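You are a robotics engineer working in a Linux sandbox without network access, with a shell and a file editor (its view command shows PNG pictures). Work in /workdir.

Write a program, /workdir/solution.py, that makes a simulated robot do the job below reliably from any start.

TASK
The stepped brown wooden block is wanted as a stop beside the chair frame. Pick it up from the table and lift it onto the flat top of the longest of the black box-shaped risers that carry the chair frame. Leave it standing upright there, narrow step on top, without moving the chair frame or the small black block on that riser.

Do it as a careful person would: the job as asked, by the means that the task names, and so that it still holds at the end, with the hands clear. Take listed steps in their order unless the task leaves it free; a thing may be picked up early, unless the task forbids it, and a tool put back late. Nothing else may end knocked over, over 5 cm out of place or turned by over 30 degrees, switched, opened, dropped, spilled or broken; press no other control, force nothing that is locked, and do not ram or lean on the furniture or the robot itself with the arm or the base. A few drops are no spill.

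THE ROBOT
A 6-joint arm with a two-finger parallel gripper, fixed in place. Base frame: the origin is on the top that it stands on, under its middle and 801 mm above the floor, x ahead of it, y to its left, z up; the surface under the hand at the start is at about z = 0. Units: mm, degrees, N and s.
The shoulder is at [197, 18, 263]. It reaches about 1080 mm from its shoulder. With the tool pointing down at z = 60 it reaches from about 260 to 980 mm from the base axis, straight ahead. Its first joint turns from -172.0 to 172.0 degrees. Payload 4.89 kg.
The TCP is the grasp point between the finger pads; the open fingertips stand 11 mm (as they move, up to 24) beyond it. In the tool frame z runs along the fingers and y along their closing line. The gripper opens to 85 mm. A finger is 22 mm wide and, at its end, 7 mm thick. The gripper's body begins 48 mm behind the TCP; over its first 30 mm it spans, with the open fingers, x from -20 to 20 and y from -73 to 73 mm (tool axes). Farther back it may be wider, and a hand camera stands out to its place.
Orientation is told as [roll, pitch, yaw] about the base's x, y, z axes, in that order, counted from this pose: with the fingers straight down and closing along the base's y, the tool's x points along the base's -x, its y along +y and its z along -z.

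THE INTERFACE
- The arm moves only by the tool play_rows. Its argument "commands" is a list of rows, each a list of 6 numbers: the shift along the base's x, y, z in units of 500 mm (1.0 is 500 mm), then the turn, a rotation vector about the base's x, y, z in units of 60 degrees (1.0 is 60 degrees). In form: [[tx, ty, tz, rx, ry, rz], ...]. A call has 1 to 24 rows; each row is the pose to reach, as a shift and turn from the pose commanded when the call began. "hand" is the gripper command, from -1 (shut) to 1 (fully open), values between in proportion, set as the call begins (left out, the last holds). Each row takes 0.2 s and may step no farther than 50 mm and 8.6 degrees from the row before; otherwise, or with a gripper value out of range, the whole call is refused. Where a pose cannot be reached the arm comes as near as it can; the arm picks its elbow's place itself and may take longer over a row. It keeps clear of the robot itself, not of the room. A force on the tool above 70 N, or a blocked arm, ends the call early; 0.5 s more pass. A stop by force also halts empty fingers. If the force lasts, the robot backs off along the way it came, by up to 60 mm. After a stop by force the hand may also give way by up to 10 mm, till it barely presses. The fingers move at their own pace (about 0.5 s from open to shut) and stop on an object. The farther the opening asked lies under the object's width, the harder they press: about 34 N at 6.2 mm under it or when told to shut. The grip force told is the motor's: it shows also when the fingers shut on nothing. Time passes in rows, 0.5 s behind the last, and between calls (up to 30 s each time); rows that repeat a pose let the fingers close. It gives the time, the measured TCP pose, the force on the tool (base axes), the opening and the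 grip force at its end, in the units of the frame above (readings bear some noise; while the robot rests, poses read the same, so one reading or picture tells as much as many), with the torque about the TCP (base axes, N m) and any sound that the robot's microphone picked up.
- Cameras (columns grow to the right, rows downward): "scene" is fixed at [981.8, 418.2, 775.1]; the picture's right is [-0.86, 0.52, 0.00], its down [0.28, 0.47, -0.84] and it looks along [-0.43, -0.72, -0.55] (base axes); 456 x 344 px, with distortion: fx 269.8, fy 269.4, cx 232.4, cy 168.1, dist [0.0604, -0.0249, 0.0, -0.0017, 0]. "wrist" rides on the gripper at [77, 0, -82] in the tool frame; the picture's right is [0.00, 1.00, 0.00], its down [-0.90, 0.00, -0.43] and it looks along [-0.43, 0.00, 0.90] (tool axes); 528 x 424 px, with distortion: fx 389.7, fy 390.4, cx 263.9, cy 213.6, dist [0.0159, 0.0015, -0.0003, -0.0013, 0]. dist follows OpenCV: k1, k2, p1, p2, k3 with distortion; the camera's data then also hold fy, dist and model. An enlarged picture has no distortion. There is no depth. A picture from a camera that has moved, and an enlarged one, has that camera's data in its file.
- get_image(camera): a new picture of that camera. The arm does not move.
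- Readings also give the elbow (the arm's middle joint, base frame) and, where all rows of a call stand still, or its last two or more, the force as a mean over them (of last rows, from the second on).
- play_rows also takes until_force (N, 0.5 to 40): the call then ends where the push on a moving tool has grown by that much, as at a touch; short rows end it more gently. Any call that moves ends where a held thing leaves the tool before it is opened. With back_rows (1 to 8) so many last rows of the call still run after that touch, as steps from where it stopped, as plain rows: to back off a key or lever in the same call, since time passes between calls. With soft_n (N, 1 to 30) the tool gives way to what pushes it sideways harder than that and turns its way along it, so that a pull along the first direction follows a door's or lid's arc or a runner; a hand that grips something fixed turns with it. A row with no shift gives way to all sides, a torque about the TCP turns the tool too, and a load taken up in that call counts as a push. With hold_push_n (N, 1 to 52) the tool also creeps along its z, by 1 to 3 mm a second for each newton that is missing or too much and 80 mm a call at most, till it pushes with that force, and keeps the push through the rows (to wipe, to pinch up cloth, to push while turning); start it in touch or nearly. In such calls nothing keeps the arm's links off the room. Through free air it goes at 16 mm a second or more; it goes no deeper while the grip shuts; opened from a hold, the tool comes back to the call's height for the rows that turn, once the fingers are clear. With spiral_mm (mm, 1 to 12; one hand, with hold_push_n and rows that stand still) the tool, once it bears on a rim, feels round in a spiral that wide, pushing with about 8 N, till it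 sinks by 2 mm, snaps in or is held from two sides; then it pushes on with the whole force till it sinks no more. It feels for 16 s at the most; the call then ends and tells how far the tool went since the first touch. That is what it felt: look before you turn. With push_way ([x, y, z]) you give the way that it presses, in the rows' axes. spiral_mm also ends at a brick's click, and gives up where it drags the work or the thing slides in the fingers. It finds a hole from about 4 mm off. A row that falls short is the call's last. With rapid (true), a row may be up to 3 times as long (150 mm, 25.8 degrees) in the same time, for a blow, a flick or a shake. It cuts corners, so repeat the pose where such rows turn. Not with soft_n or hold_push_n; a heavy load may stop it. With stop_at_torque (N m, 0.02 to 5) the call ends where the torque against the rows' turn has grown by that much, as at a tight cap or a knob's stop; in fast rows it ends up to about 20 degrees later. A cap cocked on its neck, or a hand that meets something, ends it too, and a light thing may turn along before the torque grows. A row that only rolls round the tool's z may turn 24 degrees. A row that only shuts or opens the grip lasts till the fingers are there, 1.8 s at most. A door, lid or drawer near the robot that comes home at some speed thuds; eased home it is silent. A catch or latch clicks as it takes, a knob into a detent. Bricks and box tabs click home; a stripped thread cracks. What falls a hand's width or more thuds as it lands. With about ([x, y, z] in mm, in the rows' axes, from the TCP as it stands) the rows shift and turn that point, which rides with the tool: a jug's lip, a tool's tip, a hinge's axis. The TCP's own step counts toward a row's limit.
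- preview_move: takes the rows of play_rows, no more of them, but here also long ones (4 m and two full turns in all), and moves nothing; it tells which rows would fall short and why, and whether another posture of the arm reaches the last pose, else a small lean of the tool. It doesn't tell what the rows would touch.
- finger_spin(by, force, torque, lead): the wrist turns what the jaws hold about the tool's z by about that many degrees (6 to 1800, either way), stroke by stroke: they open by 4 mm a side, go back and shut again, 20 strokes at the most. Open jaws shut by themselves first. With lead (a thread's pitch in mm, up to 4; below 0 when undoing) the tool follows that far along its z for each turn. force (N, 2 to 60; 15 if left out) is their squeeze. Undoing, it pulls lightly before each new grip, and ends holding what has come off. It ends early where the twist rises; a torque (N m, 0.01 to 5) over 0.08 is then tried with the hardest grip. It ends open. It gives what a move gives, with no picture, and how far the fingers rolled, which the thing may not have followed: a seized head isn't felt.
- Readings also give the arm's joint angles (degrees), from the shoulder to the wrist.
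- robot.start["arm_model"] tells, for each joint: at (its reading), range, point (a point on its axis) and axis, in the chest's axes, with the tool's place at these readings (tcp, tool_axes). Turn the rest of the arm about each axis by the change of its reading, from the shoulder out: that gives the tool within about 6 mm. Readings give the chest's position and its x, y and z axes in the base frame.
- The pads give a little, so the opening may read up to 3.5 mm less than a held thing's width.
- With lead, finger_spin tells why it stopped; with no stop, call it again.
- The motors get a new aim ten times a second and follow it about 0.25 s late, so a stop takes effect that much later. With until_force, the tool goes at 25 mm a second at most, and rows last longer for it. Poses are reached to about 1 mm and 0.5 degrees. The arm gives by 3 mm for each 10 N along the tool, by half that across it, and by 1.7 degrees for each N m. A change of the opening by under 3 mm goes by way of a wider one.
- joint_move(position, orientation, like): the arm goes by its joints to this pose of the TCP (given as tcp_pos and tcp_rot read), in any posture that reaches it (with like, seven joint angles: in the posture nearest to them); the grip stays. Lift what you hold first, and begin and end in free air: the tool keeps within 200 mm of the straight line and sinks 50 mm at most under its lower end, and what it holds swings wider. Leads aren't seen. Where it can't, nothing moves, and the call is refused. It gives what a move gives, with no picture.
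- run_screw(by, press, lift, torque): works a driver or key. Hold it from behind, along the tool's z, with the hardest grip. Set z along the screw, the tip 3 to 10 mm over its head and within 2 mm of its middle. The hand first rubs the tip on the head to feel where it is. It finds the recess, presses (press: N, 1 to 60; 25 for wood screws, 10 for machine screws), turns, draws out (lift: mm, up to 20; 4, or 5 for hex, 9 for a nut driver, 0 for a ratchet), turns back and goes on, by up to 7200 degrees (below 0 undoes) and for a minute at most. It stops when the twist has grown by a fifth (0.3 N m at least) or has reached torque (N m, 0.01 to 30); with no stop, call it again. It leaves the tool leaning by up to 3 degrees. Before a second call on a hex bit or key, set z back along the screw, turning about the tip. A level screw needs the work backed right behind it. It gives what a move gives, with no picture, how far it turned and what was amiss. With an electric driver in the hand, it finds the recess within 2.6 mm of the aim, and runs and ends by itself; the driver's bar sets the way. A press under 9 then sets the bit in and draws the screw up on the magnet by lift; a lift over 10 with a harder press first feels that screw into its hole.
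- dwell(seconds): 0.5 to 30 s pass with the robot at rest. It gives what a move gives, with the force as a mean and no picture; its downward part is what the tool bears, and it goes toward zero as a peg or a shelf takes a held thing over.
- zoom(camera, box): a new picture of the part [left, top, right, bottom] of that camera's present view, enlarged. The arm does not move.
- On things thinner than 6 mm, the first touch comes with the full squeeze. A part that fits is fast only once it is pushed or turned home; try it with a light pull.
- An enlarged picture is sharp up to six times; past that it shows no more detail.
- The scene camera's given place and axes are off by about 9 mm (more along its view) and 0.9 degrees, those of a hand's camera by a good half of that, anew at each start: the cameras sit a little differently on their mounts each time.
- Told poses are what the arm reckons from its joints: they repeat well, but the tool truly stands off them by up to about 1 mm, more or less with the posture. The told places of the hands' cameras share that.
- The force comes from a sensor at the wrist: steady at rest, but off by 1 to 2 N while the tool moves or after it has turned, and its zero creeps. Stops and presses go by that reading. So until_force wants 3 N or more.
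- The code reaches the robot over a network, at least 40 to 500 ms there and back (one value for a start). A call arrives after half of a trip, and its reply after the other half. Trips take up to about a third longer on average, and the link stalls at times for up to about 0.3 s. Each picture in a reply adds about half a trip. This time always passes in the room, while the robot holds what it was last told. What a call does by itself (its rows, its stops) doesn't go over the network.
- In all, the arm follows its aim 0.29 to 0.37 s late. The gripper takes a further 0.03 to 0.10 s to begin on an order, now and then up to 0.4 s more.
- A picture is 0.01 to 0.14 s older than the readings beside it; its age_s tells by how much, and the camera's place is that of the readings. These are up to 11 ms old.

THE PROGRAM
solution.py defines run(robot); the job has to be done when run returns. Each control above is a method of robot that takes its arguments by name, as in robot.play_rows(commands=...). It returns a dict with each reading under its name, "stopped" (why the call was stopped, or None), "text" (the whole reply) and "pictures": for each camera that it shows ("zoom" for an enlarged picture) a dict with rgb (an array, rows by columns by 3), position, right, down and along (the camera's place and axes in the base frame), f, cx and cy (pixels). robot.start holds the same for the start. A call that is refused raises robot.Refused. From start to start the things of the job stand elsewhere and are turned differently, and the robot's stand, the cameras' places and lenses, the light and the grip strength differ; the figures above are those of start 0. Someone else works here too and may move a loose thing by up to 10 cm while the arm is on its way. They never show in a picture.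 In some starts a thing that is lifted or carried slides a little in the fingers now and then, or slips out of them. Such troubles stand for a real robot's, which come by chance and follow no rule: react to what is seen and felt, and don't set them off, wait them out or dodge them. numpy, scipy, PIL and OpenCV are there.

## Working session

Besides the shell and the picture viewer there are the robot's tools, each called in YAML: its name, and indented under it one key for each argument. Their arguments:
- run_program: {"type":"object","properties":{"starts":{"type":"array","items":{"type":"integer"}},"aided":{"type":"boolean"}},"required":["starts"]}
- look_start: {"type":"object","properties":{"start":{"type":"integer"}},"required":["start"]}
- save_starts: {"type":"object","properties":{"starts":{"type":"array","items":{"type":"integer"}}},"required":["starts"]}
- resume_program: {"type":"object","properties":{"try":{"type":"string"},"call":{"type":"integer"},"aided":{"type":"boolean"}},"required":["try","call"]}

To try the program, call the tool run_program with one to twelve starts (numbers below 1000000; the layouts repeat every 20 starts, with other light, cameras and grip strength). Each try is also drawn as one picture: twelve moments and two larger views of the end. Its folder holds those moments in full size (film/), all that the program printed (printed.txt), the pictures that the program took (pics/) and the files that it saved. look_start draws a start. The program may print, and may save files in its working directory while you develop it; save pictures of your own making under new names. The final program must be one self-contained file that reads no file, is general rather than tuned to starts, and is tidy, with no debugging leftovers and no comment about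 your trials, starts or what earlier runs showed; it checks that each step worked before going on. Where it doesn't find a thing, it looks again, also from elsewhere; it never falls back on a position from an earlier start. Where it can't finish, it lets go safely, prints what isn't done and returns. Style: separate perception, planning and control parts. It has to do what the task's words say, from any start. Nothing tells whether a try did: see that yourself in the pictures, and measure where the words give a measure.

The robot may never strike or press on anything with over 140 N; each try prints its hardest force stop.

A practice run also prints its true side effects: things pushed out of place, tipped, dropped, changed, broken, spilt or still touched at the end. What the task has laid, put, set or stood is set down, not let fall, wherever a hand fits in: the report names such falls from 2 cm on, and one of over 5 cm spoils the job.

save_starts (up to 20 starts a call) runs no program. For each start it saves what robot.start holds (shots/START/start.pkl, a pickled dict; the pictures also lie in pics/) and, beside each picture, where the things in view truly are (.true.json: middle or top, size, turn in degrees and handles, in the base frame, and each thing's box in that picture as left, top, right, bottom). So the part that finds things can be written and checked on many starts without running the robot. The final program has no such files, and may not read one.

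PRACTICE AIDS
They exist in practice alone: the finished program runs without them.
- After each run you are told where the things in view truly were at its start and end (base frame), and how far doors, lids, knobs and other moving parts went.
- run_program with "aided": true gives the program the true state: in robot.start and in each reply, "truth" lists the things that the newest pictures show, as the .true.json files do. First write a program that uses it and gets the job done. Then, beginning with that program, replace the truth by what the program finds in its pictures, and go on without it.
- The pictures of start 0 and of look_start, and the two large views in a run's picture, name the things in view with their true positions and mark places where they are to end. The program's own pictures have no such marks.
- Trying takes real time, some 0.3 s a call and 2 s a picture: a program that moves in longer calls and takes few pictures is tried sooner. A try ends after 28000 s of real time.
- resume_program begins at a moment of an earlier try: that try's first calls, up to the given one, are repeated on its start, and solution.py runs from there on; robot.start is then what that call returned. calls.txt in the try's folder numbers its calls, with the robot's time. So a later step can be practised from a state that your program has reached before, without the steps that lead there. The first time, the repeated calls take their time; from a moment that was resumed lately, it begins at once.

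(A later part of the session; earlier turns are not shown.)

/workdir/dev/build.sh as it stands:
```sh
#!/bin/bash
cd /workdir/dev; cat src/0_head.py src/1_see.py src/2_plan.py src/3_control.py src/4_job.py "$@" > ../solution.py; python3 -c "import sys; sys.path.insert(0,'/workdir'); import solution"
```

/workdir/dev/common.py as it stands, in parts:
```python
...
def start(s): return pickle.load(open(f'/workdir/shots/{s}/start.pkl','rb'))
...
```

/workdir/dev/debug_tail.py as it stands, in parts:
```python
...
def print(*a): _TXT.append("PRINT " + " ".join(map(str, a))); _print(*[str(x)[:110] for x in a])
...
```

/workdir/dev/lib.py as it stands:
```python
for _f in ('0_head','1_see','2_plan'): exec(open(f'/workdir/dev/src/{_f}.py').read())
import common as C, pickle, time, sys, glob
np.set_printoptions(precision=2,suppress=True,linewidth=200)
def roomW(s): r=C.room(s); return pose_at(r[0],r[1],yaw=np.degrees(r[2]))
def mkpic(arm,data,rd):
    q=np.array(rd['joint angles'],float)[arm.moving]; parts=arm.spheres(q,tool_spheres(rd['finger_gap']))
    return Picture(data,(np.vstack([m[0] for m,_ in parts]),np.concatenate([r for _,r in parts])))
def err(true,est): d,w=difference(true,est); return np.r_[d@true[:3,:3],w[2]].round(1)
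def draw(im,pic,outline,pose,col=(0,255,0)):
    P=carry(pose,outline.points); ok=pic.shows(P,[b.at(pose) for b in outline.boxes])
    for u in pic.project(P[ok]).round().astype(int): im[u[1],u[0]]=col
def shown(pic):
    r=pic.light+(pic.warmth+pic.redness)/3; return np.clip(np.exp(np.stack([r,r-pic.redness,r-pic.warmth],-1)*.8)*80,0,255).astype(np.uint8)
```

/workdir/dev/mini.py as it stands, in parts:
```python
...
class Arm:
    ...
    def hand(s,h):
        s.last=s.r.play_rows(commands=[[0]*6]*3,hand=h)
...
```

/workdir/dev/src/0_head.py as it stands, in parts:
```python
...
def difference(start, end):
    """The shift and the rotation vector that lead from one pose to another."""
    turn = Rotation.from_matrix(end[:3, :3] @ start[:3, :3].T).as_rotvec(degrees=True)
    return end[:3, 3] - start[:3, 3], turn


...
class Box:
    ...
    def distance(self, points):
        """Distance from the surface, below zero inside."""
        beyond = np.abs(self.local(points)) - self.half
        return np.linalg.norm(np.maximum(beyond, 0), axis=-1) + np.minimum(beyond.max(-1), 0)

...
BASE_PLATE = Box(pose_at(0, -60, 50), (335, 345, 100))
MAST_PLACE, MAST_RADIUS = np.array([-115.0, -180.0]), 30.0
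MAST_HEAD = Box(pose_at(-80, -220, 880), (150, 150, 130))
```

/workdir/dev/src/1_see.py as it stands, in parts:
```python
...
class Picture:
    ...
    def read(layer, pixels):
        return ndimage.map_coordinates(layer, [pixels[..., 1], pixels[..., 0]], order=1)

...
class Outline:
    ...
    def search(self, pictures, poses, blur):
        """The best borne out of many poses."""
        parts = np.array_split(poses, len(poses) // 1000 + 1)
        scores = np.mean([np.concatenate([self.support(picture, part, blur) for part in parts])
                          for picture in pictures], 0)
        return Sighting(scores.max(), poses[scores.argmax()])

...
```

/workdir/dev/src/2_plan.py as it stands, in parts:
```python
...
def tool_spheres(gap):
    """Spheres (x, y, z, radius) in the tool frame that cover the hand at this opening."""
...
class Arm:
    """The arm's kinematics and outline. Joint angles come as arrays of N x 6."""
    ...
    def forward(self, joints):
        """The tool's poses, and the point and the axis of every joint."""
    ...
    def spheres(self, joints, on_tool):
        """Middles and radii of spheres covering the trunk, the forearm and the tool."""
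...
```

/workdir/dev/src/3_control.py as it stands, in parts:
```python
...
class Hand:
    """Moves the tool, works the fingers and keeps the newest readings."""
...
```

```bash
cd /workdir; grep -v -E "^(seeming|find_loose|find_block|learn)" runs/010_start1/log.txt | cut -c1-170 | sed -n 14,125p
```

```text
#9 picture 4 wrist TRUE [367.0, -181.0, 37.0] yaw -117.0 tilt 0
#10 t=32.6 rows=14 {} pos=[333.4, -182.7, 185.6] q=[-65, -19, 0, 148, 133, 81, -65] gap=85.2 F=[1.0, -1.1, 0.6]  
#11 picture 5 wrist TRUE [367.0, -181.0, 37.0] yaw -117.0 tilt 0
agree 0.5s True
grip_and_spot 6.6s [[-9.0, 0.0, 14.4] x[0.85, -0.0, 0.53] up[0.53, -0.0, -0.85], [50.1, 314.1, 197.0] x[-0.98, -0.18, 0.0] up[0.0, 0.0, 1.0]]#2
#12 t=44.5 rows=14 {} pos=[389.1, -133.2, 123.1] q=[-23, 11, 0, 142, 151, 122, -87] gap=85.2 F=[-0.9, -2.0, 0.5]  
#13 t=46.2 rows=3 {'hand': 0.46} pos=[389.1, -133.3, 123.2] q=[-23, 11, 0, 142, 151, 122, -87] gap=62.0 F=[-0.7, -1.5, 0.6]  
#14 picture 6 wrist TRUE [367.0, -181.0, 37.0] yaw -117.0 tilt 0
block_is_there 2.0s True
#15 t=51.1 rows=5 {'until_force': 8} pos=[370.0, -174.2, 51.6] q=[-30, 27, 0, 145, 176, 122, -96] gap=62.0 F=[1.3, 0.4, 0.6]  
#16 picture 7 wrist TRUE [367.0, -181.0, 37.0] yaw -117.0 tilt 0
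block_is_there 2.7s True
#17 t=53.9 rows=3 {'hand': -1.0} pos=[370.1, -173.8, 51.6] q=[-30, 27, 0, 145, 176, 122, -95] gap=36.4 F=[1.2, 0.7, 1.1]  
#18 t=55.9 rows=5 {} pos=[369.5, -174.1, 121.6] q=[-30, 12, 0, 144, 159, 122, -96] gap=36.4 F=[0.5, 1.1, -0.8]  
#19 picture 8 wrist TRUE [366.0, -181.0, 107.0] yaw -114.0 tilt 1
find_held_block 0.2s <1.01 [364.7, -181.2, 107.6] x[-0.4, -0.92, -0.0] up[-0.0, 0.01, 1.0]>
block_has_slid 2.2s False
#20 t=62.2 rows=19 {} pos=[264.5, 237.2, 257.3] q=[18, -14, 0, 128, 94, 83, 4] gap=0.0 F=[0.2, 2.1, -0.1] stopped in row 19: the held thing left the tool; t 
PRINT Setback: stopped in row 19: the held thing left the tool; the commanded pose is now the measured one.
#21 t=63.8 rows=3 {'hand': -1.0} pos=[264.3, 237.4, 257.3] q=[18, -14, 0, 128, 94, 83, 4] gap=0.0 F=[0.5, 2.2, -0.2]  
#22 t=68.2 rows=17 {} pos=[247.7, 302.6, 232.7] q=[42, -10, 0, 131, 116, 99, 118] gap=0.0 F=[0.6, 3.2, -1.5]  
#23 t=70.1 rows=3 {'hand': 1.0} pos=[246.9, 301.7, 232.5] q=[42, -10, 0, 131, 116, 99, 118] gap=85.2 F=[1.1, 4.0, -1.2]  
#24 picture 9 wrist TRUE [322.0, 257.0, 18.0] yaw -167.0 tilt 90
#25 t=75.0 rows=14 {} pos=[285.4, 258.0, 166.7] q=[29, -10, 0, 148, 146, 94, 29] gap=85.2 F=[1.2, 1.8, -0.6]  
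#26 picture 10 wrist TRUE [322.0, 257.0, 18.0] yaw -167.0 tilt 90
agree 0.6s True
turn_over 0.5s [[-4.9, 4.9, -0.0] x[0.71, 0.71, -0.0] up[-0.0, 1.0, 0.0], [361.1, 257.1, 50.0] x[0.0, 0.0, -1.0] up[-1.0, 0.0, 0.0]]#2
PRINT The block rests on its front; setting it on one end on the table.
#27 t=80.3 rows=11 {} pos=[384.3, 272.3, 82.4] q=[19, 34, 0, 105, 94, 86, 4] gap=85.2 F=[-0.7, 3.3, 0.5]  
#28 t=81.8 rows=3 {'hand': 1.0} pos=[384.3, 272.4, 82.5] q=[19, 34, 0, 105, 94, 86, 4] gap=85.2 F=[-1.1, 2.9, 0.3]  
#29 picture 11 wrist TRUE [322.0, 257.0, 18.0] yaw -167.0 tilt 90
block_is_there 1.9s True
#30 t=86.6 rows=5 {'until_force': 8} pos=[326.2, 258.5, 23.1] q=[20, 36, 0, 116, 106, 86, 4] gap=85.2 F=[0.8, -0.5, 0.1]  
#31 picture 12 wrist TRUE [322.0, 257.0, 18.0] yaw -167.0 tilt 90
block_is_there 2.5s True
#32 t=88.9 rows=3 {'hand': -1.0} pos=[326.7, 258.6, 24.0] q=[20, 36, 0, 115, 106, 86, 4] gap=74.0 F=[-0.7, -0.8, 5.9]  
#33 t=90.9 rows=5 {} pos=[325.8, 258.3, 92.1] q=[20, 27, 0, 114, 96, 86, 4] gap=74.0 F=[0.6, -0.9, -2.0]  
#34 picture 13 wrist TRUE [320.0, 257.0, 83.0] yaw -166.0 tilt 90
find_held_block 0.1s <0.77 [319.2, 257.3, 81.9] x[-0.96, -0.25, 0.08] up[0.08, 1.0, 0.02]>
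block_has_slid 1.9s True
#35 t=97.3 rows=22 {} pos=[354.1, 265.3, 100.7] q=[49, 26, 0, 134, 150, 139, 104] gap=74.0 F=[2.6, -1.5, -2.7]  
#36 picture 14 wrist TRUE [360.0, 258.0, 96.0] yaw -41.0 tilt 90
find_held_block 0.1s <0.72 [361.5, 256.8, 96.2] x[0.01, -0.01, -1.0] up[-1.0, -0.02, -0.0]>
block_has_slid 3.2s False
#37 t=99.2 rows=1 {'until_force': 6} pos=[353.9, 265.7, 90.7] q=[49, 28, 0, 133, 151, 139, 104] gap=74.0 F=[1.5, -0.4, -1.7]  
#38 t=102.3 rows=12 {'until_force': 4} pos=[354.8, 265.1, 55.0] q=[49, 35, 0, 133, 157, 139, 104] gap=74.0 F=[-0.5, -0.1, -0.2] stopped in row 11: the force on the tool c
#39 picture 15 wrist TRUE [361.0, 258.0, 50.0] yaw -50.0 tilt 90
find_held_block 0.2s <0.76 [362.2, 256.4, 50.6] x[0.01, -0.02, -1.0] up[-1.0, -0.02, -0.01]>
block_has_slid 2.1s False
#40 t=104.8 rows=3 {'hand': 1.0} pos=[354.7, 265.1, 54.9] q=[49, 35, 0, 133, 157, 139, 104] gap=85.2 F=[-0.7, -0.4, -0.6]  
#41 t=106.7 rows=5 {} pos=[312.8, 314.2, 110.1] q=[57, 25, 0, 127, 133, 137, 116] gap=85.2 F=[-0.7, -0.2, -1.2]  
#42 t=109.5 rows=9 {} pos=[343.8, 288.0, 198.3] q=[32, -1, 0, 131, 130, 99, 92] gap=85.2 F=[-2.9, 1.4, -1.2]  
#43 picture 16 wrist TRUE [361.0, 257.0, 50.0] yaw -56.0 tilt 90
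#44 t=114.5 rows=14 {} pos=[327.7, 247.7, 197.8] q=[22, -13, 0, 144, 141, 91, 7] gap=85.2 F=[-1.1, -0.6, 0.4]  
#45 picture 17 wrist TRUE [361.0, 257.0, 50.0] yaw -56.0 tilt 90
agree 0.7s True
turn_over 0.7s [[-11.4, 0.0, 15.2] x[-0.8, 0.0, -0.6] up[-0.6, 0.0, -0.8], [361.2, 256.9, 37.0] x[-0.17, 0.98, 0.0] up[0.0, 0.0, 1.0]]#2
PRINT The block rests on one end; setting it upright on the table.
#46 t=121.1 rows=13 {} pos=[423.8, 310.6, 113.4] q=[29, 42, 0, 85, 75, 99, -7] gap=85.2 F=[-3.0, 0.2, 1.9]  
#47 t=122.8 rows=3 {'hand': 0.46} pos=[423.7, 310.5, 113.2] q=[29, 42, 0, 85, 75, 99, -7] gap=62.4 F=[-3.4, 0.3, 2.0]  
#48 picture 18 wrist TRUE [361.0, 257.0, 50.0] yaw -56.0 tilt 90
block_is_there 1.7s True
#49 t=127.7 rows=5 {'until_force': 8} pos=[373.2, 267.2, 60.9] q=[28, 41, 0, 99, 88, 100, -8] gap=62.4 F=[-0.1, -0.2, -1.5]  
#50 picture 19 wrist TRUE [361.0, 257.0, 50.0] yaw -56.0 tilt 90
block_is_there 2.3s True
#51 t=130.0 rows=3 {'hand': -1.0} pos=[373.3, 267.3, 61.0] q=[28, 41, 0, 99, 88, 100, -8] gap=36.8 F=[-0.4, 0.5, -1.1]  
#52 t=132.1 rows=5 {} pos=[372.3, 266.6, 131.4] q=[28, 34, 0, 98, 79, 100, -8] gap=36.8 F=[-0.5, 0.3, -3.4]  
#53 picture 20 wrist TRUE [360.0, 256.0, 120.0] yaw 132.0 tilt 90
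find_held_block 0.2s <0.84 [358.4, 256.2, 119.4] x[-0.02, 0.02, -1.0] up[-1.0, 0.03, -0.01]>
block_has_slid 2.0s False
#54 t=138.6 rows=21 {} pos=[363.8, 245.2, 97.3] q=[-6, 12, 0, 148, 148, 55, -109] gap=36.8 F=[3.8, -4.9, -2.2]  
#55 picture 21 wrist TRUE [362.0, 256.0, 82.0] yaw 101.0 tilt 2
find_held_block 0.2s <0.84 [359.2, 256.2, 81.6] x[-0.2, 0.98, 0.0] up[0.0, 0.02, 1.0]>
block_has_slid 2.7s False
#56 t=140.7 rows=1 {'until_force': 6} pos=[362.5, 246.0, 87.5] q=[-6, 14, 0, 149, 152, 55, -109] gap=36.8 F=[-0.5, -0.3, -1.7]  
#57 t=143.6 rows=12 {'until_force': 4} pos=[363.6, 245.6, 53.2] q=[-6, 23, 0, 149, 161, 54, -110] gap=36.8 F=[0.2, 0.1, -2.4] stopped in row 11: the force on the tool cha
#58 picture 22 wrist TRUE [362.0, 257.0, 38.0] yaw 101.0 tilt 1
find_held_block 0.3s <0.85 [359.4, 256.9, 37.7] x[-0.2, 0.98, 0.0] up[0.0, 0.0, 1.0]>
block_has_slid 2.2s False
#59 t=146.2 rows=3 {'hand': 0.46} pos=[363.7, 245.7, 53.0] q=[-6, 23, 0, 149, 160, 54, -110] gap=62.0 F=[0.6, 0.6, -0.1]  
#60 t=148.1 rows=5 {} pos=[371.5, 195.0, 120.5] q=[-15, 4, 0, 147, 134, 56, -120] gap=62.0 F=[0.2, 0.3, -1.0]  
#61 t=150.5 rows=6 {} pos=[379.8, 192.5, 241.5] q=[3, -14, 0, 134, 118, 81, -102] gap=62.0 F=[-0.5, 0.7, -0.3]  
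#62 t=152.3 rows=3 {'hand': 1.0} pos=[379.8, 192.4, 241.4] q=[3, -14, 0, 134, 118, 81, -102] gap=85.2 F=[0.1, 0.8, -0.8]  
#63 picture 23 wrist TRUE [361.0, 257.0, 37.0] yaw 101.0 tilt 0
#64 t=157.6 rows=14 {} pos=[352.6, 251.2, 189.3] q=[20, -5, 0, 135, 130, 90, -10] gap=85.2 F=[-1.5, 2.5, -1.5]  
#65 picture 24 wrist TRUE [361.0, 257.0, 37.0] yaw 101.0 tilt 0
agree 0.5s True
grip_and_spot 9.1s [[-9.0, 0.0, 14.4] x[0.85, -0.0, 0.53] up[0.53, -0.0, -0.85], [50.1, 314.1, 197.0] x[-0.98, -0.18, 0.0] up[0.0, 0.0, 1.0]]#2
#66 t=173.3 rows=20 {} pos=[371.2, 203.0, 123.3] q=[-10, 3, 0, 146, 136, 61, 65] gap=85.2 F=[-5.3, 7.8, -2.6]  
#67 t=175.0 rows=3 {'hand': 0.46} pos=[371.2, 203.1, 123.4] q=[-10, 3, 0, 146, 136, 61, 65] gap=62.0 F=[-4.4, 8.1, -2.1]  
#68 picture 25 wrist TRUE [361.0, 257.0, 37.0] yaw 101.0 tilt 0
block_is_there 1.6s True
#69 t=179.9 rows=5 {'until_force': 8} pos=[361.7, 247.5, 51.3] q=[-2, 22, 0, 148, 161, 59, 73] gap=62.0 F=[-0.4, -0.7, 0.1]  
#70 picture 26 wrist TRUE [361.0, 257.0, 37.0] yaw 101.0 tilt 0
block_is_there 1.5s True
#71 t=182.3 rows=3 {'hand': -1.0} pos=[361.4, 247.0, 51.8] q=[-2, 22, 0, 149, 162, 59, 73] gap=36.8 F=[0.5, -0.4, 3.7]  
#72 t=184.2 rows=5 {} pos=[361.6, 248.2, 120.6] q=[-2, 5, 0, 146, 143, 59, 74] gap=36.4 F=[0.0, -0.2, -3.0]  
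#73 picture 27 wrist TRUE [360.0, 257.0, 106.0] yaw 102.0 tilt 1
find_held_block 0.1s <1.00 [361.4, 256.8, 105.2] x[-0.23, 0.97, -0.02] up[-0.02, 0.01, 1.0]>
block_has_slid 2.4s False
#74 t=187.8 rows=7 {} pos=[262.8, 303.5, 221.5] q=[13, -14, 0, 139, 112, 61, 65] gap=36.4 F=[0.6, -1.0, -2.7]  
#75 picture 28 wrist TRUE [258.0, 311.0, 206.0] yaw 125.0 tilt 2
find_held_block 0.3s <1.00 [258.3, 310.9, 205.9] x[-0.59, 0.81, -0.02] up[-0.02, 0.01, 1.0]>
block_has_slid 1.9s False
#76 t=191.3 rows=12 {} pos=[169.7, 292.8, 255.6] q=[23, -22, 0, 136, 93, 67, 46] gap=0.0 F=[0.3, -1.2, 0.9] stopped in row 7: the held thing left the tool; th 
PRINT Setback: stopped in row 7: the held thing left the tool; the commanded pose is now the measured one.
#77 t=192.8 rows=3 {'hand': -1.0} pos=[169.8, 292.8, 255.5] q=[23, -22, 0, 136, 93, 67, 46] gap=0.0 F=[0.1, -1.6, 0.6]  
#78 t=198.0 rows=21 {} pos=[201.9, 304.8, 319.1] q=[32, -18, 0, 122, 88, 78, -62] gap=0.0 F=[2.6, -6.8, 1.6]  
#79 t=203.1 rows=21 {} pos=[227.6, 326.0, 392.4] q=[40, -15, 0, 109, 84, 88, -170] gap=0.0 F=[4.0, -8.3, 1.6]  
#80 t=205.2 rows=3 {'hand': 1.0} pos=[227.5, 326.0, 392.3] q=[40, -15, 0, 109, 84, 88, -170] gap=85.2 F=[3.3, -8.2, 2.1]  
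#81 picture 29 wrist TRUE [236.0, 252.0, 18.0] yaw 134.0 tilt 90
#82 t=210.1 rows=14 {} pos=[282.2, 206.1, 220.4] q=[9, -23, 0, 141, 112, 82, -126] gap=85.2 F=[4.9, -7.6, 2.0]  
```

```bash
cd /workdir/dev; cat > t_mast.py <<'E'
from lib import *
import re
st=C.start(2); arm=Arm(st)
rows=[]
for f in glob.glob('/workdir/runs/0*_start*/log.txt'):
    L=open(f).read().split('\n')
    for i,l in enumerate(L):
        m=re.search(r'q=(\[.*?\])',l)
        if m:
            q=np.array(eval(m.group(1)),float)[arm.moving]
            tr,fa,to=arm.spheres(q,tool_spheres(60))
            M=np.vstack([tr[0][0],fa[0][0],to[0][0]]); R=np.r_[tr[1],fa[1],to[1]]
            d=np.linalg.norm(M[:,:2]-MAST_PLACE,axis=1)-MAST_RADIUS-R; h=MAST_HEAD.distance(M)-R
            ap=(np.linalg.norm(to[0][0][:,None]-tr[0][0][None],axis=-1)-tr[1]-to[1][:,None])
            rows.append((d.min(),d.argmin(),h.min(),ap.min(),q,'SHORT' if 'fell short' in L[i+1] else ''))
rows.sort(key=lambda r:r[0])
for r in rows[:30]: print('%.0f #%d head %.0f self %.0f'%r[:4],r[4],r[5])
print()
for r in rows[30:]:
    if r[5]: print('%.0f #%d head %.0f self %.0f'%r[:4],r[4],r[5])
E
python3 t_mast.py; grep -h -i -E "mast|itself|own " ../runs/00[234]*/printed.txt | cut -c1-500 | head -8; python3 -c "
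import common as C
s=C.start(2); print(s.keys()); print(s['text'][:1500])"
```

```text
29 #15 head 105 self 174 [ 39. -19. 119.  76.  76.  -4.] SHORT
30 #15 head 100 self 214 [ 44. -18. 113.  81.  83. -82.] SHORT
31 #15 head 101 self 216 [ 43. -18. 113.  81.  83. -72.] 
32 #15 head 102 self 206 [  42.  -18.  126.  100.   87. -136.] SHORT
34 #15 head 97 self 149 [ 49. -17. 131.  93.  78.  28.] SHORT
34 #15 head 97 self 149 [ 49. -17. 131.  93.  78.  28.] 
34 #15 head 97 self 187 [  49.  -17.  131.  106.   85. -152.] SHORT
40 #15 head 146 self 395 [-108.   36.   70.  100.   97.  132.] 
41 #15 head 95 self 154 [ 52. -16. 127.  90.  87.  -1.] SHORT
41 #15 head 95 self 154 [ 52. -16. 127.  90.  87.  -1.] 
41 #15 head 96 self 149 [ 51. -16. 131.  93.  78.  28.] 
41 #15 head 96 self 147 [ 51. -16. 132.  95.  78.  29.] 
41 #15 head 150 self 395 [-108.   37.   68.   99.   97.  132.] 
44 #22 head 95 self 387 [-108.   20.   99.  113.   97.  132.] 
45 #15 head 125 self 111 [ 23. -22. 136.  93.  67.  46.] 
45 #15 head 125 self 111 [ 23. -22. 136.  93.  67.  46.] 
45 #15 head 112 self 186 [ 32. -18. 122.  88.  78. -62.] 
49 #22 head 98 self 379 [-107.   21.   96.  122.   98.   57.] 
49 #22 head 98 self 379 [-107.   21.   96.  122.   98.   57.] 
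49 #15 head 98 self 165 [ 48. -15. 125.  87.  78.  26.] 
49 #15 head 98 self 139 [ 48. -15. 130.  89.  71.  33.] 
50 #21 head 100 self 388 [-107.   22.   97.  112.   97.  133.] 
53 #26 head 155 self 297 [-106.   -2.  122.  120.  100.   89.] 
55 #15 head 105 self 269 [  40.  -15.  109.   84.   88. -170.] 
55 #15 head 105 self 269 [  40.  -15.  109.   84.   88. -170.] 
56 #15 head 99 self 141 [ 48. -14. 131.  91.  71.  33.] 
60 #15 head 156 self 387 [-104.   38.   70.  113.   99.   61.] 
60 #25 head 150 self 297 [-104.   -1.  122.  120.  100.   92.] 
61 #15 head 105 self 204 [  41.  -14.  134.  118.   81. -109.] 
61 #15 head 105 self 204 [  41.  -14.  134.  118.   81. -109.] 

1.66 times; it has an f, cx and cy of its own {'position': array([981.8, 418.2, 775.1]), 'right': array([-0.8567,  0.5159,  0.    ]), 'down': array([ 0.2831,  0.47  , -0.836 ]), 'along': array([-0.4313, -0.7162, -0.5487]), 'f': 448.1, 'cx': 276.1, 'cy': 231.0, 'age_s': 0.099, 'rgb': (347, 456, 3)}
1.32 times; it has an f, cx and cy of its own {'position': array([731.4, 980.7, 792.7]), 'right': array([-0.6635,  0.7482,  0.    ]), 'down': array([ 0.2814,  0.2495, -0.9266]), 'along': array([-0.6933, -0.6148, -0.376 ]), 'f': 442.9, 'cx': 150.7, 'cy': 118.6, 'age_s': 0.051, 'rgb': (347, 456, 3)}
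1.34 times; it has an f, cx and cy of its own {'position': array([919.6, 832.1, 781.9]), 'right': array([-0.9637,  0.267 ,  0.    ]), 'down': array([ 0.1089,  0.3931, -0.913 ]), 'along': array([-0.2438, -0.8799, -0.4079]), 'f': 613.0, 'cx': 224.2, 'cy': 210.5, 'age_s': 0.047, 'rgb': (347, 456, 3)}
1.61 times; it has an f, cx and cy of its own {'position': array([853.8, 954.3, 741.6]), 'right': array([-0.6521,  0.7582,  0.    ]), 'down': array([ 0.2436,  0.2095, -0.947 ]), 'along': array([-0.718 , -0.6175, -0.3213]), 'f': 441.2, 'cx': 113.7, 'cy': 109.1, 'age_s': 0.106, 'rgb': (347, 456, 3)}
1.90 times; it has an f, cx and cy of its own {'position': array([1149.8,  235.3,  652. ]), 'right': array([0.0282, 0.9996, 0.    ]), 'down': array([ 0.3653, -0.0103, -0.9308]), 'along': array([-0.9305,  0.0263, -0.3654]), 'f': 512.4, 'cx': 177.6, 'cy': 204.4, 'age_s': 0.053, 'rgb': (347, 456, 3)}
1.69 times; it has an f, cx and cy of its own {'position': array([1341.1,  588.8,  611.8]), 'right': array([-0.7506,  0.6608,  0.    ]), 'down': array([ 0.1888,  0.2144, -0.9583]), 'along': array([-0.6333, -0.7193, -0.2857]), 'f': 634.2, 'cx': 281.9, 'cy': 186.8, 'age_s': 0.109, 'rgb': (347, 456, 3)}
1.36 times; it has an f, cx and cy of its own {'position': array([-570.4, 1238.9,  519.8]), 'right': array([-0.8253, -0.5646,  0.    ]), 'down': array([-0.0734,  0.1073, -0.9915]), 'along': array([ 0.5599, -0.8183, -0.13  ]), 'f': 396.2, 'cx': 220.2, 'cy': 113.5, 'age_s': 0.113, 'rgb': (347, 456, 3)}
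1.48 times; it has an f, cx and cy of its own {'position': array([1385.1,  -41. ,  689.4]), 'right': array([-0.3217,  0.9468,  0.    ]), 'down': array([ 0.3885,  0.132 , -0.912 ]), 'along': array([-0.8635, -0.2934, -0.4103]), 'f': 403.0, 'cx': 315.2, 'cy': 156.9, 'age_s': 0.038, 'rgb': (347, 456, 3)}
dict_keys(['stopped', 'text', 'clock', 'tcp_pos', 'tcp_rot', 'wrist_force', 'torque', 'finger_gap', 'grasp_force', 'joint angles', 'elbow', 'chest position', 'chest axes', 'pictures', 'arm_model'])
clock: 0.0
tcp_pos: [430.2, 63.2, 349.5]
tcp_rot: [0.0, 0.0, 0.0]
wrist_force: [0.0, 0.0, 0.0]
torque: [0.0, 0.0, 0.0]
finger_gap: 85.2
grasp_force: 0.1
joint angles: [-11.2, -18.4, 0.0, 119.4, 101.0, 90.0, -11.2]
elbow: [-70.1, 33.0, 666.0]
chest position: [0.0, -0.1, 263.2]
chest axes: [[1.0, 0.0, 0.0], [0.0, 1.0, 0.0], [0.0, 0.0, 1.0]]
```

```bash
cd /workdir/dev; cat > probe_tail.py <<'E'

def run(robot):
    import pickle
    arm=Arm(robot.start); hand=Hand(robot,arm); out=[]
    q0=hand.joints
    for q1 in (10,20,30,40,50,60,70):
        qs=[q0+(np.array([q1,0,110,100,90,0])-q0)*t for t in (.25,.5,.75)]+[np.array([q1,q2,125,110+q2,90,0]) for q2 in np.linspace(-6,-36,21)]
        poses=arm.forward(np.array(qs))[0]
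        rows=[np.r_[s/500,t/60].tolist() for s,t in (difference(hand.pose,p) for p in poses)]
        r=robot.preview_move(commands=rows)
        out.append((q1,qs,{k:v for k,v in r.items() if k!='pictures'}))
    pickle.dump(out,open('probe.pkl','wb'))
E
./build.sh probe_tail.py
```

```text
(no output)
```

run_program:
  starts: [1,2,0]
  aided: true

```text
start 1: the program ran to its end; ended at 2 s after 7 calls; force stops 0; side effects: none; picture: runs/011_start1/film.png
truly, at the start (base frame, mm): stepped wooden block middle [367.0, -181.0, 37.0], turned -117.0 degrees; long riser top top [-40.0, 300.0, 159.0], turned 0.0 degrees; chair frame middle [-146.0, 367.0, 366.0], turned 11.0 degrees; long stop block middle [-42.0, 272.0, 178.0], turned 14.0 degrees
truly, at the end (base frame, mm): stepped wooden block middle [367.0, -181.0, 37.0], turned -117.0 degrees; long riser top top [-40.0, 300.0, 159.0], turned 0.0 degrees; chair frame middle [-146.0, 367.0, 366.0], turned 11.0 degrees; long stop block middle [-42.0, 272.0, 178.0], turned 14.0 degrees

start 2: the program ran to its end; ended at 1 s after 7 calls; force stops 0; side effects: none; picture: runs/011_start2/film.png
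truly, at the start (base frame, mm): stepped wooden block middle [406.0, -178.0, 37.0], turned 149.0 degrees; long riser top top [-40.0, 300.0, 159.0], turned 0.0 degrees; chair frame middle [-146.0, 367.0, 366.0], turned 11.0 degrees; long stop block middle [-42.0, 272.0, 178.0], turned 14.0 degrees; long spacer block middle [500.0, -150.0, 25.0], turned 0.0 degrees
truly, at the end (base frame, mm): stepped wooden block middle [406.0, -178.0, 37.0], turned 149.0 degrees; long riser top top [-40.0, 300.0, 159.0], turned 0.0 degrees; chair frame middle [-146.0, 367.0, 366.0], turned 11.0 degrees; long stop block middle [-42.0, 272.0, 178.0], turned 14.0 degrees; long spacer block middle [500.0, -150.0, 25.0], turned 0.0 degrees

start 0: the program ran to its end; ended at 3 s after 7 calls; force stops 0; side effects: none; picture: runs/011_start0/film.png
truly, at the start (base frame, mm): stepped wooden block middle [606.0, 124.0, 37.0], turned 159.0 degrees; long riser top top [382.0, -523.0, 159.0], turned 135.0 degrees; chair frame middle [409.0, -646.0, 366.0], turned 146.0 degrees; long stop block middle [403.0, -505.0, 178.0], turned 149.0 degrees; long riser block middle [321.0, -550.0, 80.0], turned 135.0 degrees
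truly, at the end (base frame, mm): stepped wooden block middle [606.0, 124.0, 37.0], turned 159.0 degrees; long riser top top [382.0, -523.0, 159.0], turned 135.0 degrees; chair frame middle [409.0, -646.0, 366.0], turned 146.0 degrees; long stop block middle [403.0, -505.0, 178.0], turned 149.0 degrees; long riser block middle [321.0, -550.0, 80.0], turned 135.0 degrees
```

```bash
cd /workdir/dev; ./build.sh debug_tail.py; python3 -c "
import pickle
for s in (1,2,0):
    o=pickle.load(open(f'../runs/011_start{s}/probe.pkl','rb'))
    if s==1: print(o[3][2])
    for q1,qs,r in o: print(s,q1,r['text'][:130].replace('\n',' | '))
"
```

```text
{'stopped': None, 'text': "would fall short: row 13, 14, 15, 16, 17, 18, 19, 20, 21, 22, 23, 24 (row 13: the arm would meet the robot's body; short by 5.0 mm and 0.0 degrees; no clear posture reaches the last pose from here; it does with the tool turned by [11.0, 9.0, -4.0] degrees about the base axes)", 'would fall short': "row 13, 14, 15, 16, 17, 18, 19, 20, 21, 22, 23, 24 (row 13: the arm would meet the robot's body; short by 5.0 mm and 0.0 degrees; no clear posture reaches the last pose from here; it does with the tool turned by [11.0, 9.0, -4.0] degrees about the base axes)", 'truth': [{'name': 'stepped wooden block', 'centre': [367.0, -181.0, 37.0], 'size': [100.0, 36.0, 74.0], 'yaw': -117.0, 'tilt': 0, 'foot_top_z': [0.0, 74.0]}, {'name': 'long riser top', 'top': [-40.0, 300.0, 159.0], 'size': [280.0, 110.0], 'yaw': 0.0}, {'name': 'chair frame', 'centre': [-146.0, 367.0, 366.0], 'size': [511.0, 943.0, 412.0], 'yaw': 11.0, 'tilt': 0, 'foot_top_z': [160.0, 572.0]}, {'name': 'long stop block', 'centre': [-42.0, 272.0, 178.0], 'size': [54.0, 36.0, 36.0], 'yaw': 14.0, 'tilt': 0, 'foot_top_z': [160.0, 196.0]}]}
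1 10 every row is in reach
1 20 every row is in reach
1 30 would fall short: row 21, 22, 23, 24 (row 21: the arm would meet the robot's body; short by 5.0 mm and 0.0 degrees; no clear postu
1 40 would fall short: row 13, 14, 15, 16, 17, 18, 19, 20, 21, 22, 23, 24 (row 13: the arm would meet the robot's body; short by 5.0 mm
1 50 would fall short: row 12, 13, 14, 15, 16, 17, 18, 19, 20, 21, 22, 23, 24 (row 12: the arm would meet the robot's body; short by 10
1 60 would fall short: row 11, 12, 13, 14, 15, 16, 17, 18, 19, 20, 21, 22, 23, 24 (row 11: the arm would meet the robot's body; short b
1 70 would fall short: row 12, 13, 14, 15, 16, 17, 18, 19, 20, 21, 22, 23, 24 (row 12: the arm would meet the robot's body; short by 9.
2 10 every row is in reach
2 20 every row is in reach
2 30 would fall short: row 21, 22, 23, 24 (row 21: the arm would meet the robot's body; short by 5.0 mm and 0.0 degrees; no clear postu
2 40 would fall short: row 13, 14, 15, 16, 17, 18, 19, 20, 21, 22, 23, 24 (row 13: the arm would meet the robot's body; short by 5.0 mm
2 50 would fall short: row 12, 13, 14, 15, 16, 17, 18, 19, 20, 21, 22, 23, 24 (row 12: the arm would meet the robot's body; short by 11
2 60 would fall short: row 11, 12, 13, 14, 15, 16, 17, 18, 19, 20, 21, 22, 23, 24 (row 11: the arm would meet the robot's body; short b
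2 70 would fall short: row 12, 13, 14, 15, 16, 17, 18, 19, 20, 21, 22, 23, 24 (row 12: the arm would meet the robot's body; short by 9.
0 10 every row is in reach
0 20 every row is in reach
0 30 would fall short: row 21, 22, 23, 24 (row 21: the arm would meet the robot's body; short by 6.0 mm and 0.0 degrees; no clear postu
0 40 would fall short: row 13, 14, 15, 16, 17, 18, 19, 20, 21, 22, 23, 24 (row 13: the arm would meet the robot's body; short by 5.0 mm
0 50 would fall short: row 12, 13, 14, 15, 16, 17, 18, 19, 20, 21, 22, 23, 24 (row 12: the arm would meet the robot's body; short by 10
0 60 would fall short: row 11, 12, 13, 14, 15, 16, 17, 18, 19, 20, 21, 22, 23, 24 (row 11: the arm would meet the robot's body; short b
0 70 would fall short: row 12, 13, 14, 15, 16, 17, 18, 19, 20, 21, 22, 23, 24 (row 12: the arm would meet the robot's body; short by 9.
```

```bash
cd /workdir/dev; cat > t_mast2.py <<'E'
from lib import *
arm=Arm(C.start(2))
q2s=np.linspace(-6,-36,21)
# boundary points (q1,q2): first failing row minus share
B=[(30,q2s[21-4]+0.6),(40,q2s[13-4]+0.6),(50,q2s[12-4]+1.3),(60,q2s[11-4]+0.7),(70,q2s[12-4]+1.1)]
for q1,q2 in B+[(20,-36),(20,-30),(25,-36),(39,-19),(44,-18),(49,-17),(52,-16)]:
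    q=np.array([q1,q2,125,110+q2,90,0]); tr,fa,to=arm.spheres(q,tool_spheres(60))
    M=np.vstack([tr[0][0],fa[0][0],to[0][0]]); R=np.r_[tr[1],fa[1],to[1]]
    d=np.linalg.norm(M[:,:2]-MAST_PLACE,axis=1)-MAST_RADIUS-R
    print(q1,round(q2,1),d.min().round(),d.argmin(),M[d.argmin()].round(), (MAST_HEAD.distance(M)-R).min().round())
E
python3 t_mast2.py
```

```text
30 -30.9 -2.0 15 [-139.  -93.  628.] 132.0
40 -18.9 28.0 15 [-58. -74. 665.] 104.0
50 -16.7 36.0 15 [-33. -81. 670.] 96.0
60 -15.8 36.0 16 [-43. -74. 672.] 91.0
70 -16.9 15.0 18 [-94. -76. 670.] 87.0
20 -36 38.0 15 [-181.  -68.  607.] 161.0
20 -30 37.0 15 [-146.  -55.  631.] 143.0
25 -36 17.0 15 [-174.  -89.  607.] 154.0
39 -19 29.0 15 [-59. -72. 665.] 105.0
44 -18 30.0 15 [-48. -78. 667.] 100.0
49 -17 34.0 15 [-36. -81. 670.] 97.0
52 -16 41.0 15 [-27. -81. 672.] 95.0
```

```bash
cd /workdir/dev; cat >> t_mast2.py <<'E'
def sph(q1,q2):
    q=np.array([q1,q2,125,110+q2,90,0]); tr,fa,to=arm.spheres(q,tool_spheres(60))
    return np.vstack([tr[0][0],fa[0][0],to[0][0]]),np.r_[tr[1],fa[1],to[1]]
S=[sph(*b) for b in B]
def f(p): return [ (np.linalg.norm(M[:,:2]-p[:2],axis=1)-R).min()-p[2] for M,R in S]
r=least_squares(f,[-80,-180,40]); print(r.x,r.fun)
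for b in [(20,-36),(20,-30),(25,-36),(39,-19),(44,-18),(49,-17),(52,-16),(51,-16),(43,-18),(32,-18),(23,-22),(30,-25)]:
    M,R=sph(*b); print(b,((np.linalg.norm(M[:,:2]-r.x[:2],axis=1)-R).min()-r.x[2]).round())
E
python3 t_mast2.py | tail -13
```

```text
[ -79.84 -183.11   46.35] [ -0.69   2.91   3.54   4.83 -10.69]
(20, -36) 41.0
(20, -30) 36.0
(25, -36) 23.0
(39, -19) 4.0
(44, -18) 2.0
(49, -17) 2.0
(52, -16) 7.0
(51, -16) 8.0
(43, -18) 3.0
(32, -18) 22.0
(23, -22) 31.0
(30, -25) 4.0
```

```bash
cd /workdir/dev; cat common.py | head -50; ls ../runs/010_start2/film ../runs/010_start2/pics | head -30
```

```text
import pickle, json, numpy as np, cv2
def start(s): return pickle.load(open(f'/workdir/shots/{s}/start.pkl','rb'))
def truth(s):
    out={}
    for c in ('scene','wrist'):
        for t in json.load(open(f'/workdir/shots/{s}/pics/000_{c}.true.json'))['things']: out[t['name']]=t
    return out
def room(s):
    """(x,y,yaw) of the room frame (layout A) in the base frame of start s"""
    t=truth(s%20); c=t['long stop block']; a=np.radians(c['yaw']-14)
    R=np.array([[np.cos(a),-np.sin(a)],[np.sin(a),np.cos(a)]])
    o=np.array(c['centre'][:2])-R@[-42,272]
    b=np.round(-R.T@o/50)*50
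    o=-R@b
    return np.array([o[0],o[1],a])
def place(pose,P):
    P=np.array(P,float); c,s=np.cos(pose[2]),np.sin(pose[2]); Q=P.copy()
    Q[...,0]=pose[0]+c*P[...,0]-s*P[...,1]; Q[...,1]=pose[1]+s*P[...,0]+c*P[...,1]; return Q
def unplace(pose,P):
    P=np.array(P,float); c,s=np.cos(pose[2]),np.sin(pose[2]); Q=P.copy()
    x=P[...,0]-pose[0]; y=P[...,1]-pose[1]
    Q[...,0]=c*x+s*y; Q[...,1]=-s*x+c*y; return Q
def proj(p,P):
    R=np.array([p['right'],p['down'],p['along']]); q=(np.asarray(P,float)-p['position'])@R.T
    z=np.maximum(q[...,2],1); x=q[...,0]/z; y=q[...,1]/z
    d=p.get('dist'); 
    if d is not None:
        k1,k2,p1,p2,k3=d; r2=np.minimum(x*x+y*y,1.6); g=1+k1*r2+k2*r2**2+k3*r2**3
        x,y=x*g+2*p1*x*y+p2*(r2+2*x*x), y*g+p1*(r2+2*y*y)+2*p2*x*y
    return np.stack([p['cx']+p['f']*x,p['cy']+p.get('fy',p['f'])*y],-1)
def ray(p,uv):
    K=np.array([[p['f'],0,p['cx']],[0,p.get('fy',p['f']),p['cy']],[0,0,1]])
    d=p.get('dist'); d=np.zeros(5) if d is None else np.array(d,float)
    n=cv2.undistortPoints(np.array(uv,float).reshape(-1,1,2),K,d).reshape(-1,2)
    R=np.array([p['right'],p['down'],p['along']])
    return np.c_[n,np.ones(len(n))]@R
def onplane(p,uv,z):
    r=ray(p,uv); o=np.array(p['position']); return o+r*((z-o[2])/r[:,2:3])
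def ortho(p,pose,z,xr,yr,res=1.0):
    X,Y=np.meshgrid(np.arange(xr[0],xr[1],res),np.arange(yr[1],yr[0],-res))
    uv=proj(p,place(pose,np.stack([X,Y,X*0+z],-1))).astype(np.float32)
    return cv2.remap(p['rgb'],uv[...,0],uv[...,1],cv2.INTER_LINEAR)
def loadpic(path):
    p=json.load(open(path.replace('.png','.json'))); p['rgb']=cv2.imread(path)[...,::-1].copy()
    for k in ('position','right','down','along'): p[k]=np.array(p[k],float)
    return p
def save(name,rgb): cv2.imwrite('/workdir/pics/'+name,np.ascontiguousarray(rgb[...,::-1]) if rgb.ndim==3 else rgb)
def grid(ims,n):
    h=max(i.shape[0] for i in ims); w=max(i.shape[1] for i in ims)
    ims=[np.pad(i,((0,h-i.shape[0]),(0,w-i.shape[1]),(0,0))) for i in ims]
../runs/010_start2/film:
00_0s.png
01_19s.png
02_29s.png
03_55s.png
04_78s.png
05_100s.png
06_118s.png
07_137s.png
08_168s.png
09_203s.png
10_230s.png
11_258s.png

../runs/010_start2/pics:
000_scene.json
000_scene.png
000_wrist.json
000_wrist.png
001_scene.json
001_scene.png
005_wrist.json
005_wrist.png
008_wrist.json
008_wrist.png
009_scene.json
009_scene.png
012_wrist.json
012_wrist.png
014_wrist.json
```

```bash
cd /workdir/dev; cat > probe_tail.py <<'E'

def run(robot):
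    import pickle
    arm=Arm(robot.start); hand=Hand(robot,arm); out=[]
    q0=hand.joints
    def probe(a,b):
        a,b=np.array(a,float),np.array(b,float)
        qs=[q0+(a-q0)*t for t in (.33,.66)]+list(np.linspace(a,b,22))
        poses=arm.forward(np.array(qs))[0]
        rows=[np.r_[s/500,t/60].tolist() for s,t in (difference(hand.pose,p) for p in poses)]
        try: out.append((qs,robot.preview_move(commands=rows)['text']))
        except Exception as e: out.append((qs,'ERR '+str(e)))
    for q3 in (95,135):
        for q1 in (24,27,30,33,36,40,45,50,55,60,65,70,80,90,100):
            probe([q1,-10,q3,q3-25,90,0],[q1,-35,q3,q3-50,90,0])
    for q2,q3 in ((-20,140),(-15,110),(0,130),(0,90),(20,100),(20,60),(40,70)):
        probe([-70,q2,q3,q2+q3,90,0],[-133,q2,q3,q2+q3,90,0])
    for q1 in (-90,-45,0,45):
        for q6 in (-90,0,90,175):
            probe([q1,0,135,135,90,q6],[q1,-25,168,143,90,q6])
    pickle.dump(out,open('probe.pkl','wb'))
E
./build.sh probe_tail.py
```

```text
(no output)
```

run_program:
  starts: [2]
  aided: true

```text
start 2: the program ran to its end; ended at 10 s after 53 calls; force stops 0; side effects: none; picture: runs/012_start2/film.png
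truly, at the start (base frame, mm): stepped wooden block middle [406.0, -178.0, 37.0], turned 149.0 degrees; long riser top top [-40.0, 300.0, 159.0], turned 0.0 degrees; chair frame middle [-146.0, 367.0, 366.0], turned 11.0 degrees; long stop block middle [-42.0, 272.0, 178.0], turned 14.0 degrees; long spacer block middle [500.0, -150.0, 25.0], turned 0.0 degrees
truly, at the end (base frame, mm): stepped wooden block middle [406.0, -178.0, 37.0], turned 149.0 degrees; long riser top top [-40.0, 300.0, 159.0], turned 0.0 degrees; chair frame middle [-146.0, 367.0, 366.0], turned 11.0 degrees; long stop block middle [-42.0, 272.0, 178.0], turned 14.0 degrees; long spacer block middle [500.0, -150.0, 25.0], turned 0.0 degrees
```

```bash
cd /workdir/dev; ./build.sh debug_tail.py; cat > t_mast3.py <<'E'
from lib import *
import re
arm=Arm(C.start(2))
o=pickle.load(open(sorted(glob.glob('../runs/*/probe.pkl'))[-1],'rb'))
def sph(q):
    tr,fa,to=arm.spheres(q,tool_spheres(85))
    ap=(np.linalg.norm(to[0][0][:,None]-tr[0][0][None],axis=-1)-tr[1]-to[1][:,None]).min()
    return np.vstack([tr[0][0],fa[0][0],to[0][0]]),np.r_[tr[1],fa[1],to[1]],ap,(BASE_PLATE.distance(to[0][0])-to[1]).min()
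BQ=[]
for qs,t in o:
    m=re.search(r'\(row (\d+): (.*?); short by ([\d.]+) mm',t)
    if not m: q=qs[-1]; why=t[:30]
    else:
        k=int(m.group(1))-1; P=arm.forward(np.array(qs[k-1:k+1]))[0][:,:3,3]; step=np.linalg.norm(P[1]-P[0])
        q=qs[k]+(qs[k-1]-qs[k])*float(m.group(3))/step; why=m.group(2)[-25:]; BQ.append(q)
    M,R,ap,bp=sph(q); d=np.linalg.norm(M[:,:2]-MAST_PLACE,axis=1)-MAST_RADIUS-R
    if __name__=='__main__': print(q.round(1),why,'| mast %.0f head %.0f trunk %.0f plate %.0f'%(d.min(),(MAST_HEAD.distance(M)-R).min(),ap,bp),M[d.argmin()].round())
E
python3 t_mast3.py
```

```text
[ 24. -35.  95.  45.  90.   0.] every row is in reach | mast 21 head 117 trunk 211 plate 436 [-170.  -82.  611.]
[ 27. -35.  95.  45.  90.   0.] every row is in reach | mast 8 head 114 trunk 211 plate 436 [-166.  -94.  611.]
[ 30.  -30.4  95.   49.6  90.    0. ] uld meet the robot's body | mast -1 head 120 trunk 219 plate 429 [-136.  -91.  630.]
[ 33.  -23.6  95.   56.4  90.    0. ] uld meet the robot's body | mast 14 head 114 trunk 233 plate 417 [-93. -77. 653.]
[ 36.  -20.7  95.   59.3  90.    0. ] uld meet the robot's body | mast 23 head 108 trunk 240 plate 413 [-72. -73. 661.]
[ 40.  -18.6  95.   61.4  90.    0. ] uld meet the robot's body | mast 30 head 104 trunk 245 plate 411 [-56. -73. 666.]
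[ 45.  -17.2  95.   62.8  90.    0. ] uld meet the robot's body | mast 35 head 99 trunk 248 plate 411 [-42. -76. 669.]
[ 50.  -16.2  95.   63.8  90.    0. ] uld meet the robot's body | mast 40 head 96 trunk 250 plate 413 [-31. -79. 671.]
[ 55.  -15.9  95.   64.1  90.    0. ] uld meet the robot's body | mast 40 head 93 trunk 251 plate 416 [-50. -66. 672.]
[ 60.  -15.8  95.   64.2  90.    0. ] uld meet the robot's body | mast 36 head 91 trunk 251 plate 419 [-43. -74. 672.]
[ 65. -16.  95.  64.  90.   0.] uld meet the robot's body | mast 28 head 89 trunk 251 plate 422 [-67. -70. 672.]
[ 70.  -16.7  95.   63.3  90.    0. ] uld meet the robot's body | mast 16 head 87 trunk 249 plate 424 [-93. -74. 670.]
[ 80.  -24.2  95.   55.8  90.    0. ] uld meet the robot's body | mast -57 head 102 trunk 232 plate 427 [-120. -146.  651.]
[ 90. -35.  95.  45.  90.   0.] every row is in reach | mast -43 head 96 trunk 211 plate 436 [ -78. -183.  524.]
[100. -35.  95.  45.  90.   0.] every row is in reach | mast -14 head 102 trunk 211 plate 435 [ -49. -174.  481.]
[ 24. -35. 135.  85.  90.   0.] every row is in reach | mast 21 head 152 trunk 89 plate 176 [-170.  -82.  611.]
[ 27. -35. 135.  85.  90.   0.] every row is in reach | mast 8 head 148 trunk 89 plate 177 [-166.  -94.  611.]
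[ 30.  -30.9 135.   89.1  90.    0. ] uld meet the robot's body | mast -2 head 132 trunk 95 plate 172 [-138.  -93.  628.]
[ 33.  -23.7 135.   96.3  90.    0. ] uld meet the robot's body | mast 13 head 114 trunk 108 plate 164 [-94. -77. 652.]
[ 36.  -20.8 135.   99.2  90.    0. ] uld meet the robot's body | mast 22 head 108 trunk 114 plate 163 [-73. -74. 661.]
[ 40. -19. 135. 101.  90.   0.] uld meet the robot's body | mast 28 head 104 trunk 118 plate 165 [-58. -74. 665.]
[ 45.  -17.4 135.  102.6  90.    0. ] uld meet the robot's body | mast 34 head 99 trunk 122 plate 169 [-43. -77. 669.]
[ 50.  -16.6 135.  103.4  90.    0. ] uld meet the robot's body | mast 37 head 96 trunk 124 plate 175 [-33. -81. 671.]
[ 55. -16. 135. 104.  90.   0.] uld meet the robot's body | mast 39 head 93 trunk 125 plate 181 [-50. -66. 672.]
[ 60.  -15.9 135.  104.1  90.    0. ] uld meet the robot's body | mast 35 head 91 trunk 125 plate 186 [-43. -75. 672.]
[ 65.  -16.2 135.  103.8  90.    0. ] uld meet the robot's body | mast 26 head 89 trunk 124 plate 188 [-68. -72. 671.]
[ 70.  -16.9 135.  103.1  90.    0. ] uld meet the robot's body | mast 15 head 87 trunk 123 plate 189 [-94. -75. 670.]
[ 80. -35. 135.  85.  90.   0.] every row is in reach | mast -73 head 142 trunk 89 plate 186 [-113. -186.  568.]
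[ 90. -35. 135.  85.  90.   0.] every row is in reach | mast -43 head 142 trunk 89 plate 182 [ -78. -183.  524.]
[ 47.1 -14.  127.6 105.7  90.   -5.3] uld meet the robot's body | mast 57 head 100 trunk 183 plate 242 [-24. -62. 676.]
[-109.2  -20.   140.   120.    90.     0. ] uld meet the robot's body | mast 30 head 241 trunk 127 plate 133 [ -11. -181.  467.]
[-106.  -15.  110.   95.   90.    0.] uld meet the robot's body | mast 52 head 123 trunk 268 plate 324 [ -25. -268.  640.]
[-109.    0.  130.  130.   90.    0.] uld meet the robot's body | mast 40 head 143 trunk 226 plate 186 [  -7. -215.  499.]
[-114.7    0.    90.    90.    90.     0. ] uld meet the robot's body | mast 17 head 83 trunk 330 plate 415 [ -36. -226.  688.]
[-108.5   20.   100.   120.    90.     0. ] uld meet the robot's body | mast 42 head 95 trunk 374 plate 332 [  -7. -221.  614.]
[-108.5   20.    60.    80.    90.     0. ] uld meet the robot's body | mast 43 head 78 trunk 332 plate 541 [ -10. -232.  680.]
[-115.6   40.    70.   110.    90.     0. ] uld meet the robot's body | mast 13 head 164 trunk 389 plate 439 [ -41. -255.  589.]
[-90.  -18.2 159.  140.8  90.  -90. ] uld meet the robot's body | mast 105 head 264 trunk 98 plate 22 [  52. -115.  363.]
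[-90.  -18.2 159.  140.8  90.    0. ] uld meet the robot's body | mast 105 head 264 trunk 49 plate 9 [  52. -115.  363.]
[-90.  -18.2 159.  140.8  90.   90. ] uld meet the robot's body | mast 105 head 264 trunk 98 plate 22 [  52. -115.  363.]
[-89.   -0.2 134.8 134.6  90.  172.7] nd (1 is at the shoulder) | mast 111 head 149 trunk 229 plate 154 [  70. -173.  516.]
[-45.  -18.2 159.  140.8  90.  -90. ] uld meet the robot's body | mast 157 head 230 trunk 98 plate 95 [ 60.  -0. 163.]
[-45.  -18.1 158.9 140.8  90.    0. ] uld meet the robot's body | mast 157 head 230 trunk 50 plate 95 [ 60.  -0. 163.]
[-45.  -18.  158.8 140.8  90.   90. ] uld meet the robot's body | mast 157 head 229 trunk 100 plate 96 [ 60.  -0. 163.]
[-44.4  -0.3 134.7 134.4  90.  171.8] nd (1 is at the shoulder) | mast 157 head 156 trunk 229 plate 228 [ 60.  -0. 163.]
[  0.  -18.2 159.  140.8  90.  -90. ] uld meet the robot's body | mast 111 head 159 trunk 98 plate 55 [-73.  19. 667.]
[  0.  -18.  158.8 140.8  90.    0. ] uld meet the robot's body | mast 112 head 158 trunk 51 plate 93 [-71.  19. 667.]
[  0.  -18.  158.8 140.8  90.   90. ] uld meet the robot's body | mast 112 head 158 trunk 100 plate 57 [-71.  19. 667.]
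[  0.  -18.2 159.  140.8  90.  175. ] uld meet the robot's body | mast 111 head 159 trunk 74 plate 97 [-73.  19. 667.]
[ 45.  -17.9 158.6 140.7  90.  -90. ] uld meet the robot's body | mast 30 head 99 trunk 100 plate 92 [-46. -79. 668.]
[ 45.  -17.9 158.6 140.7  90.    0. ] uld meet the robot's body | mast 30 head 99 trunk 51 plate 92 [-46. -79. 668.]
[ 45.  -17.9 158.6 140.7  90.   90. ] uld meet the robot's body | mast 30 head 99 trunk 100 plate 92 [-46. -79. 668.]
[ 45.  -17.9 158.6 140.7  90.  175. ] uld meet the robot's body | mast 30 head 99 trunk 76 plate 95 [-46. -79. 668.]
```

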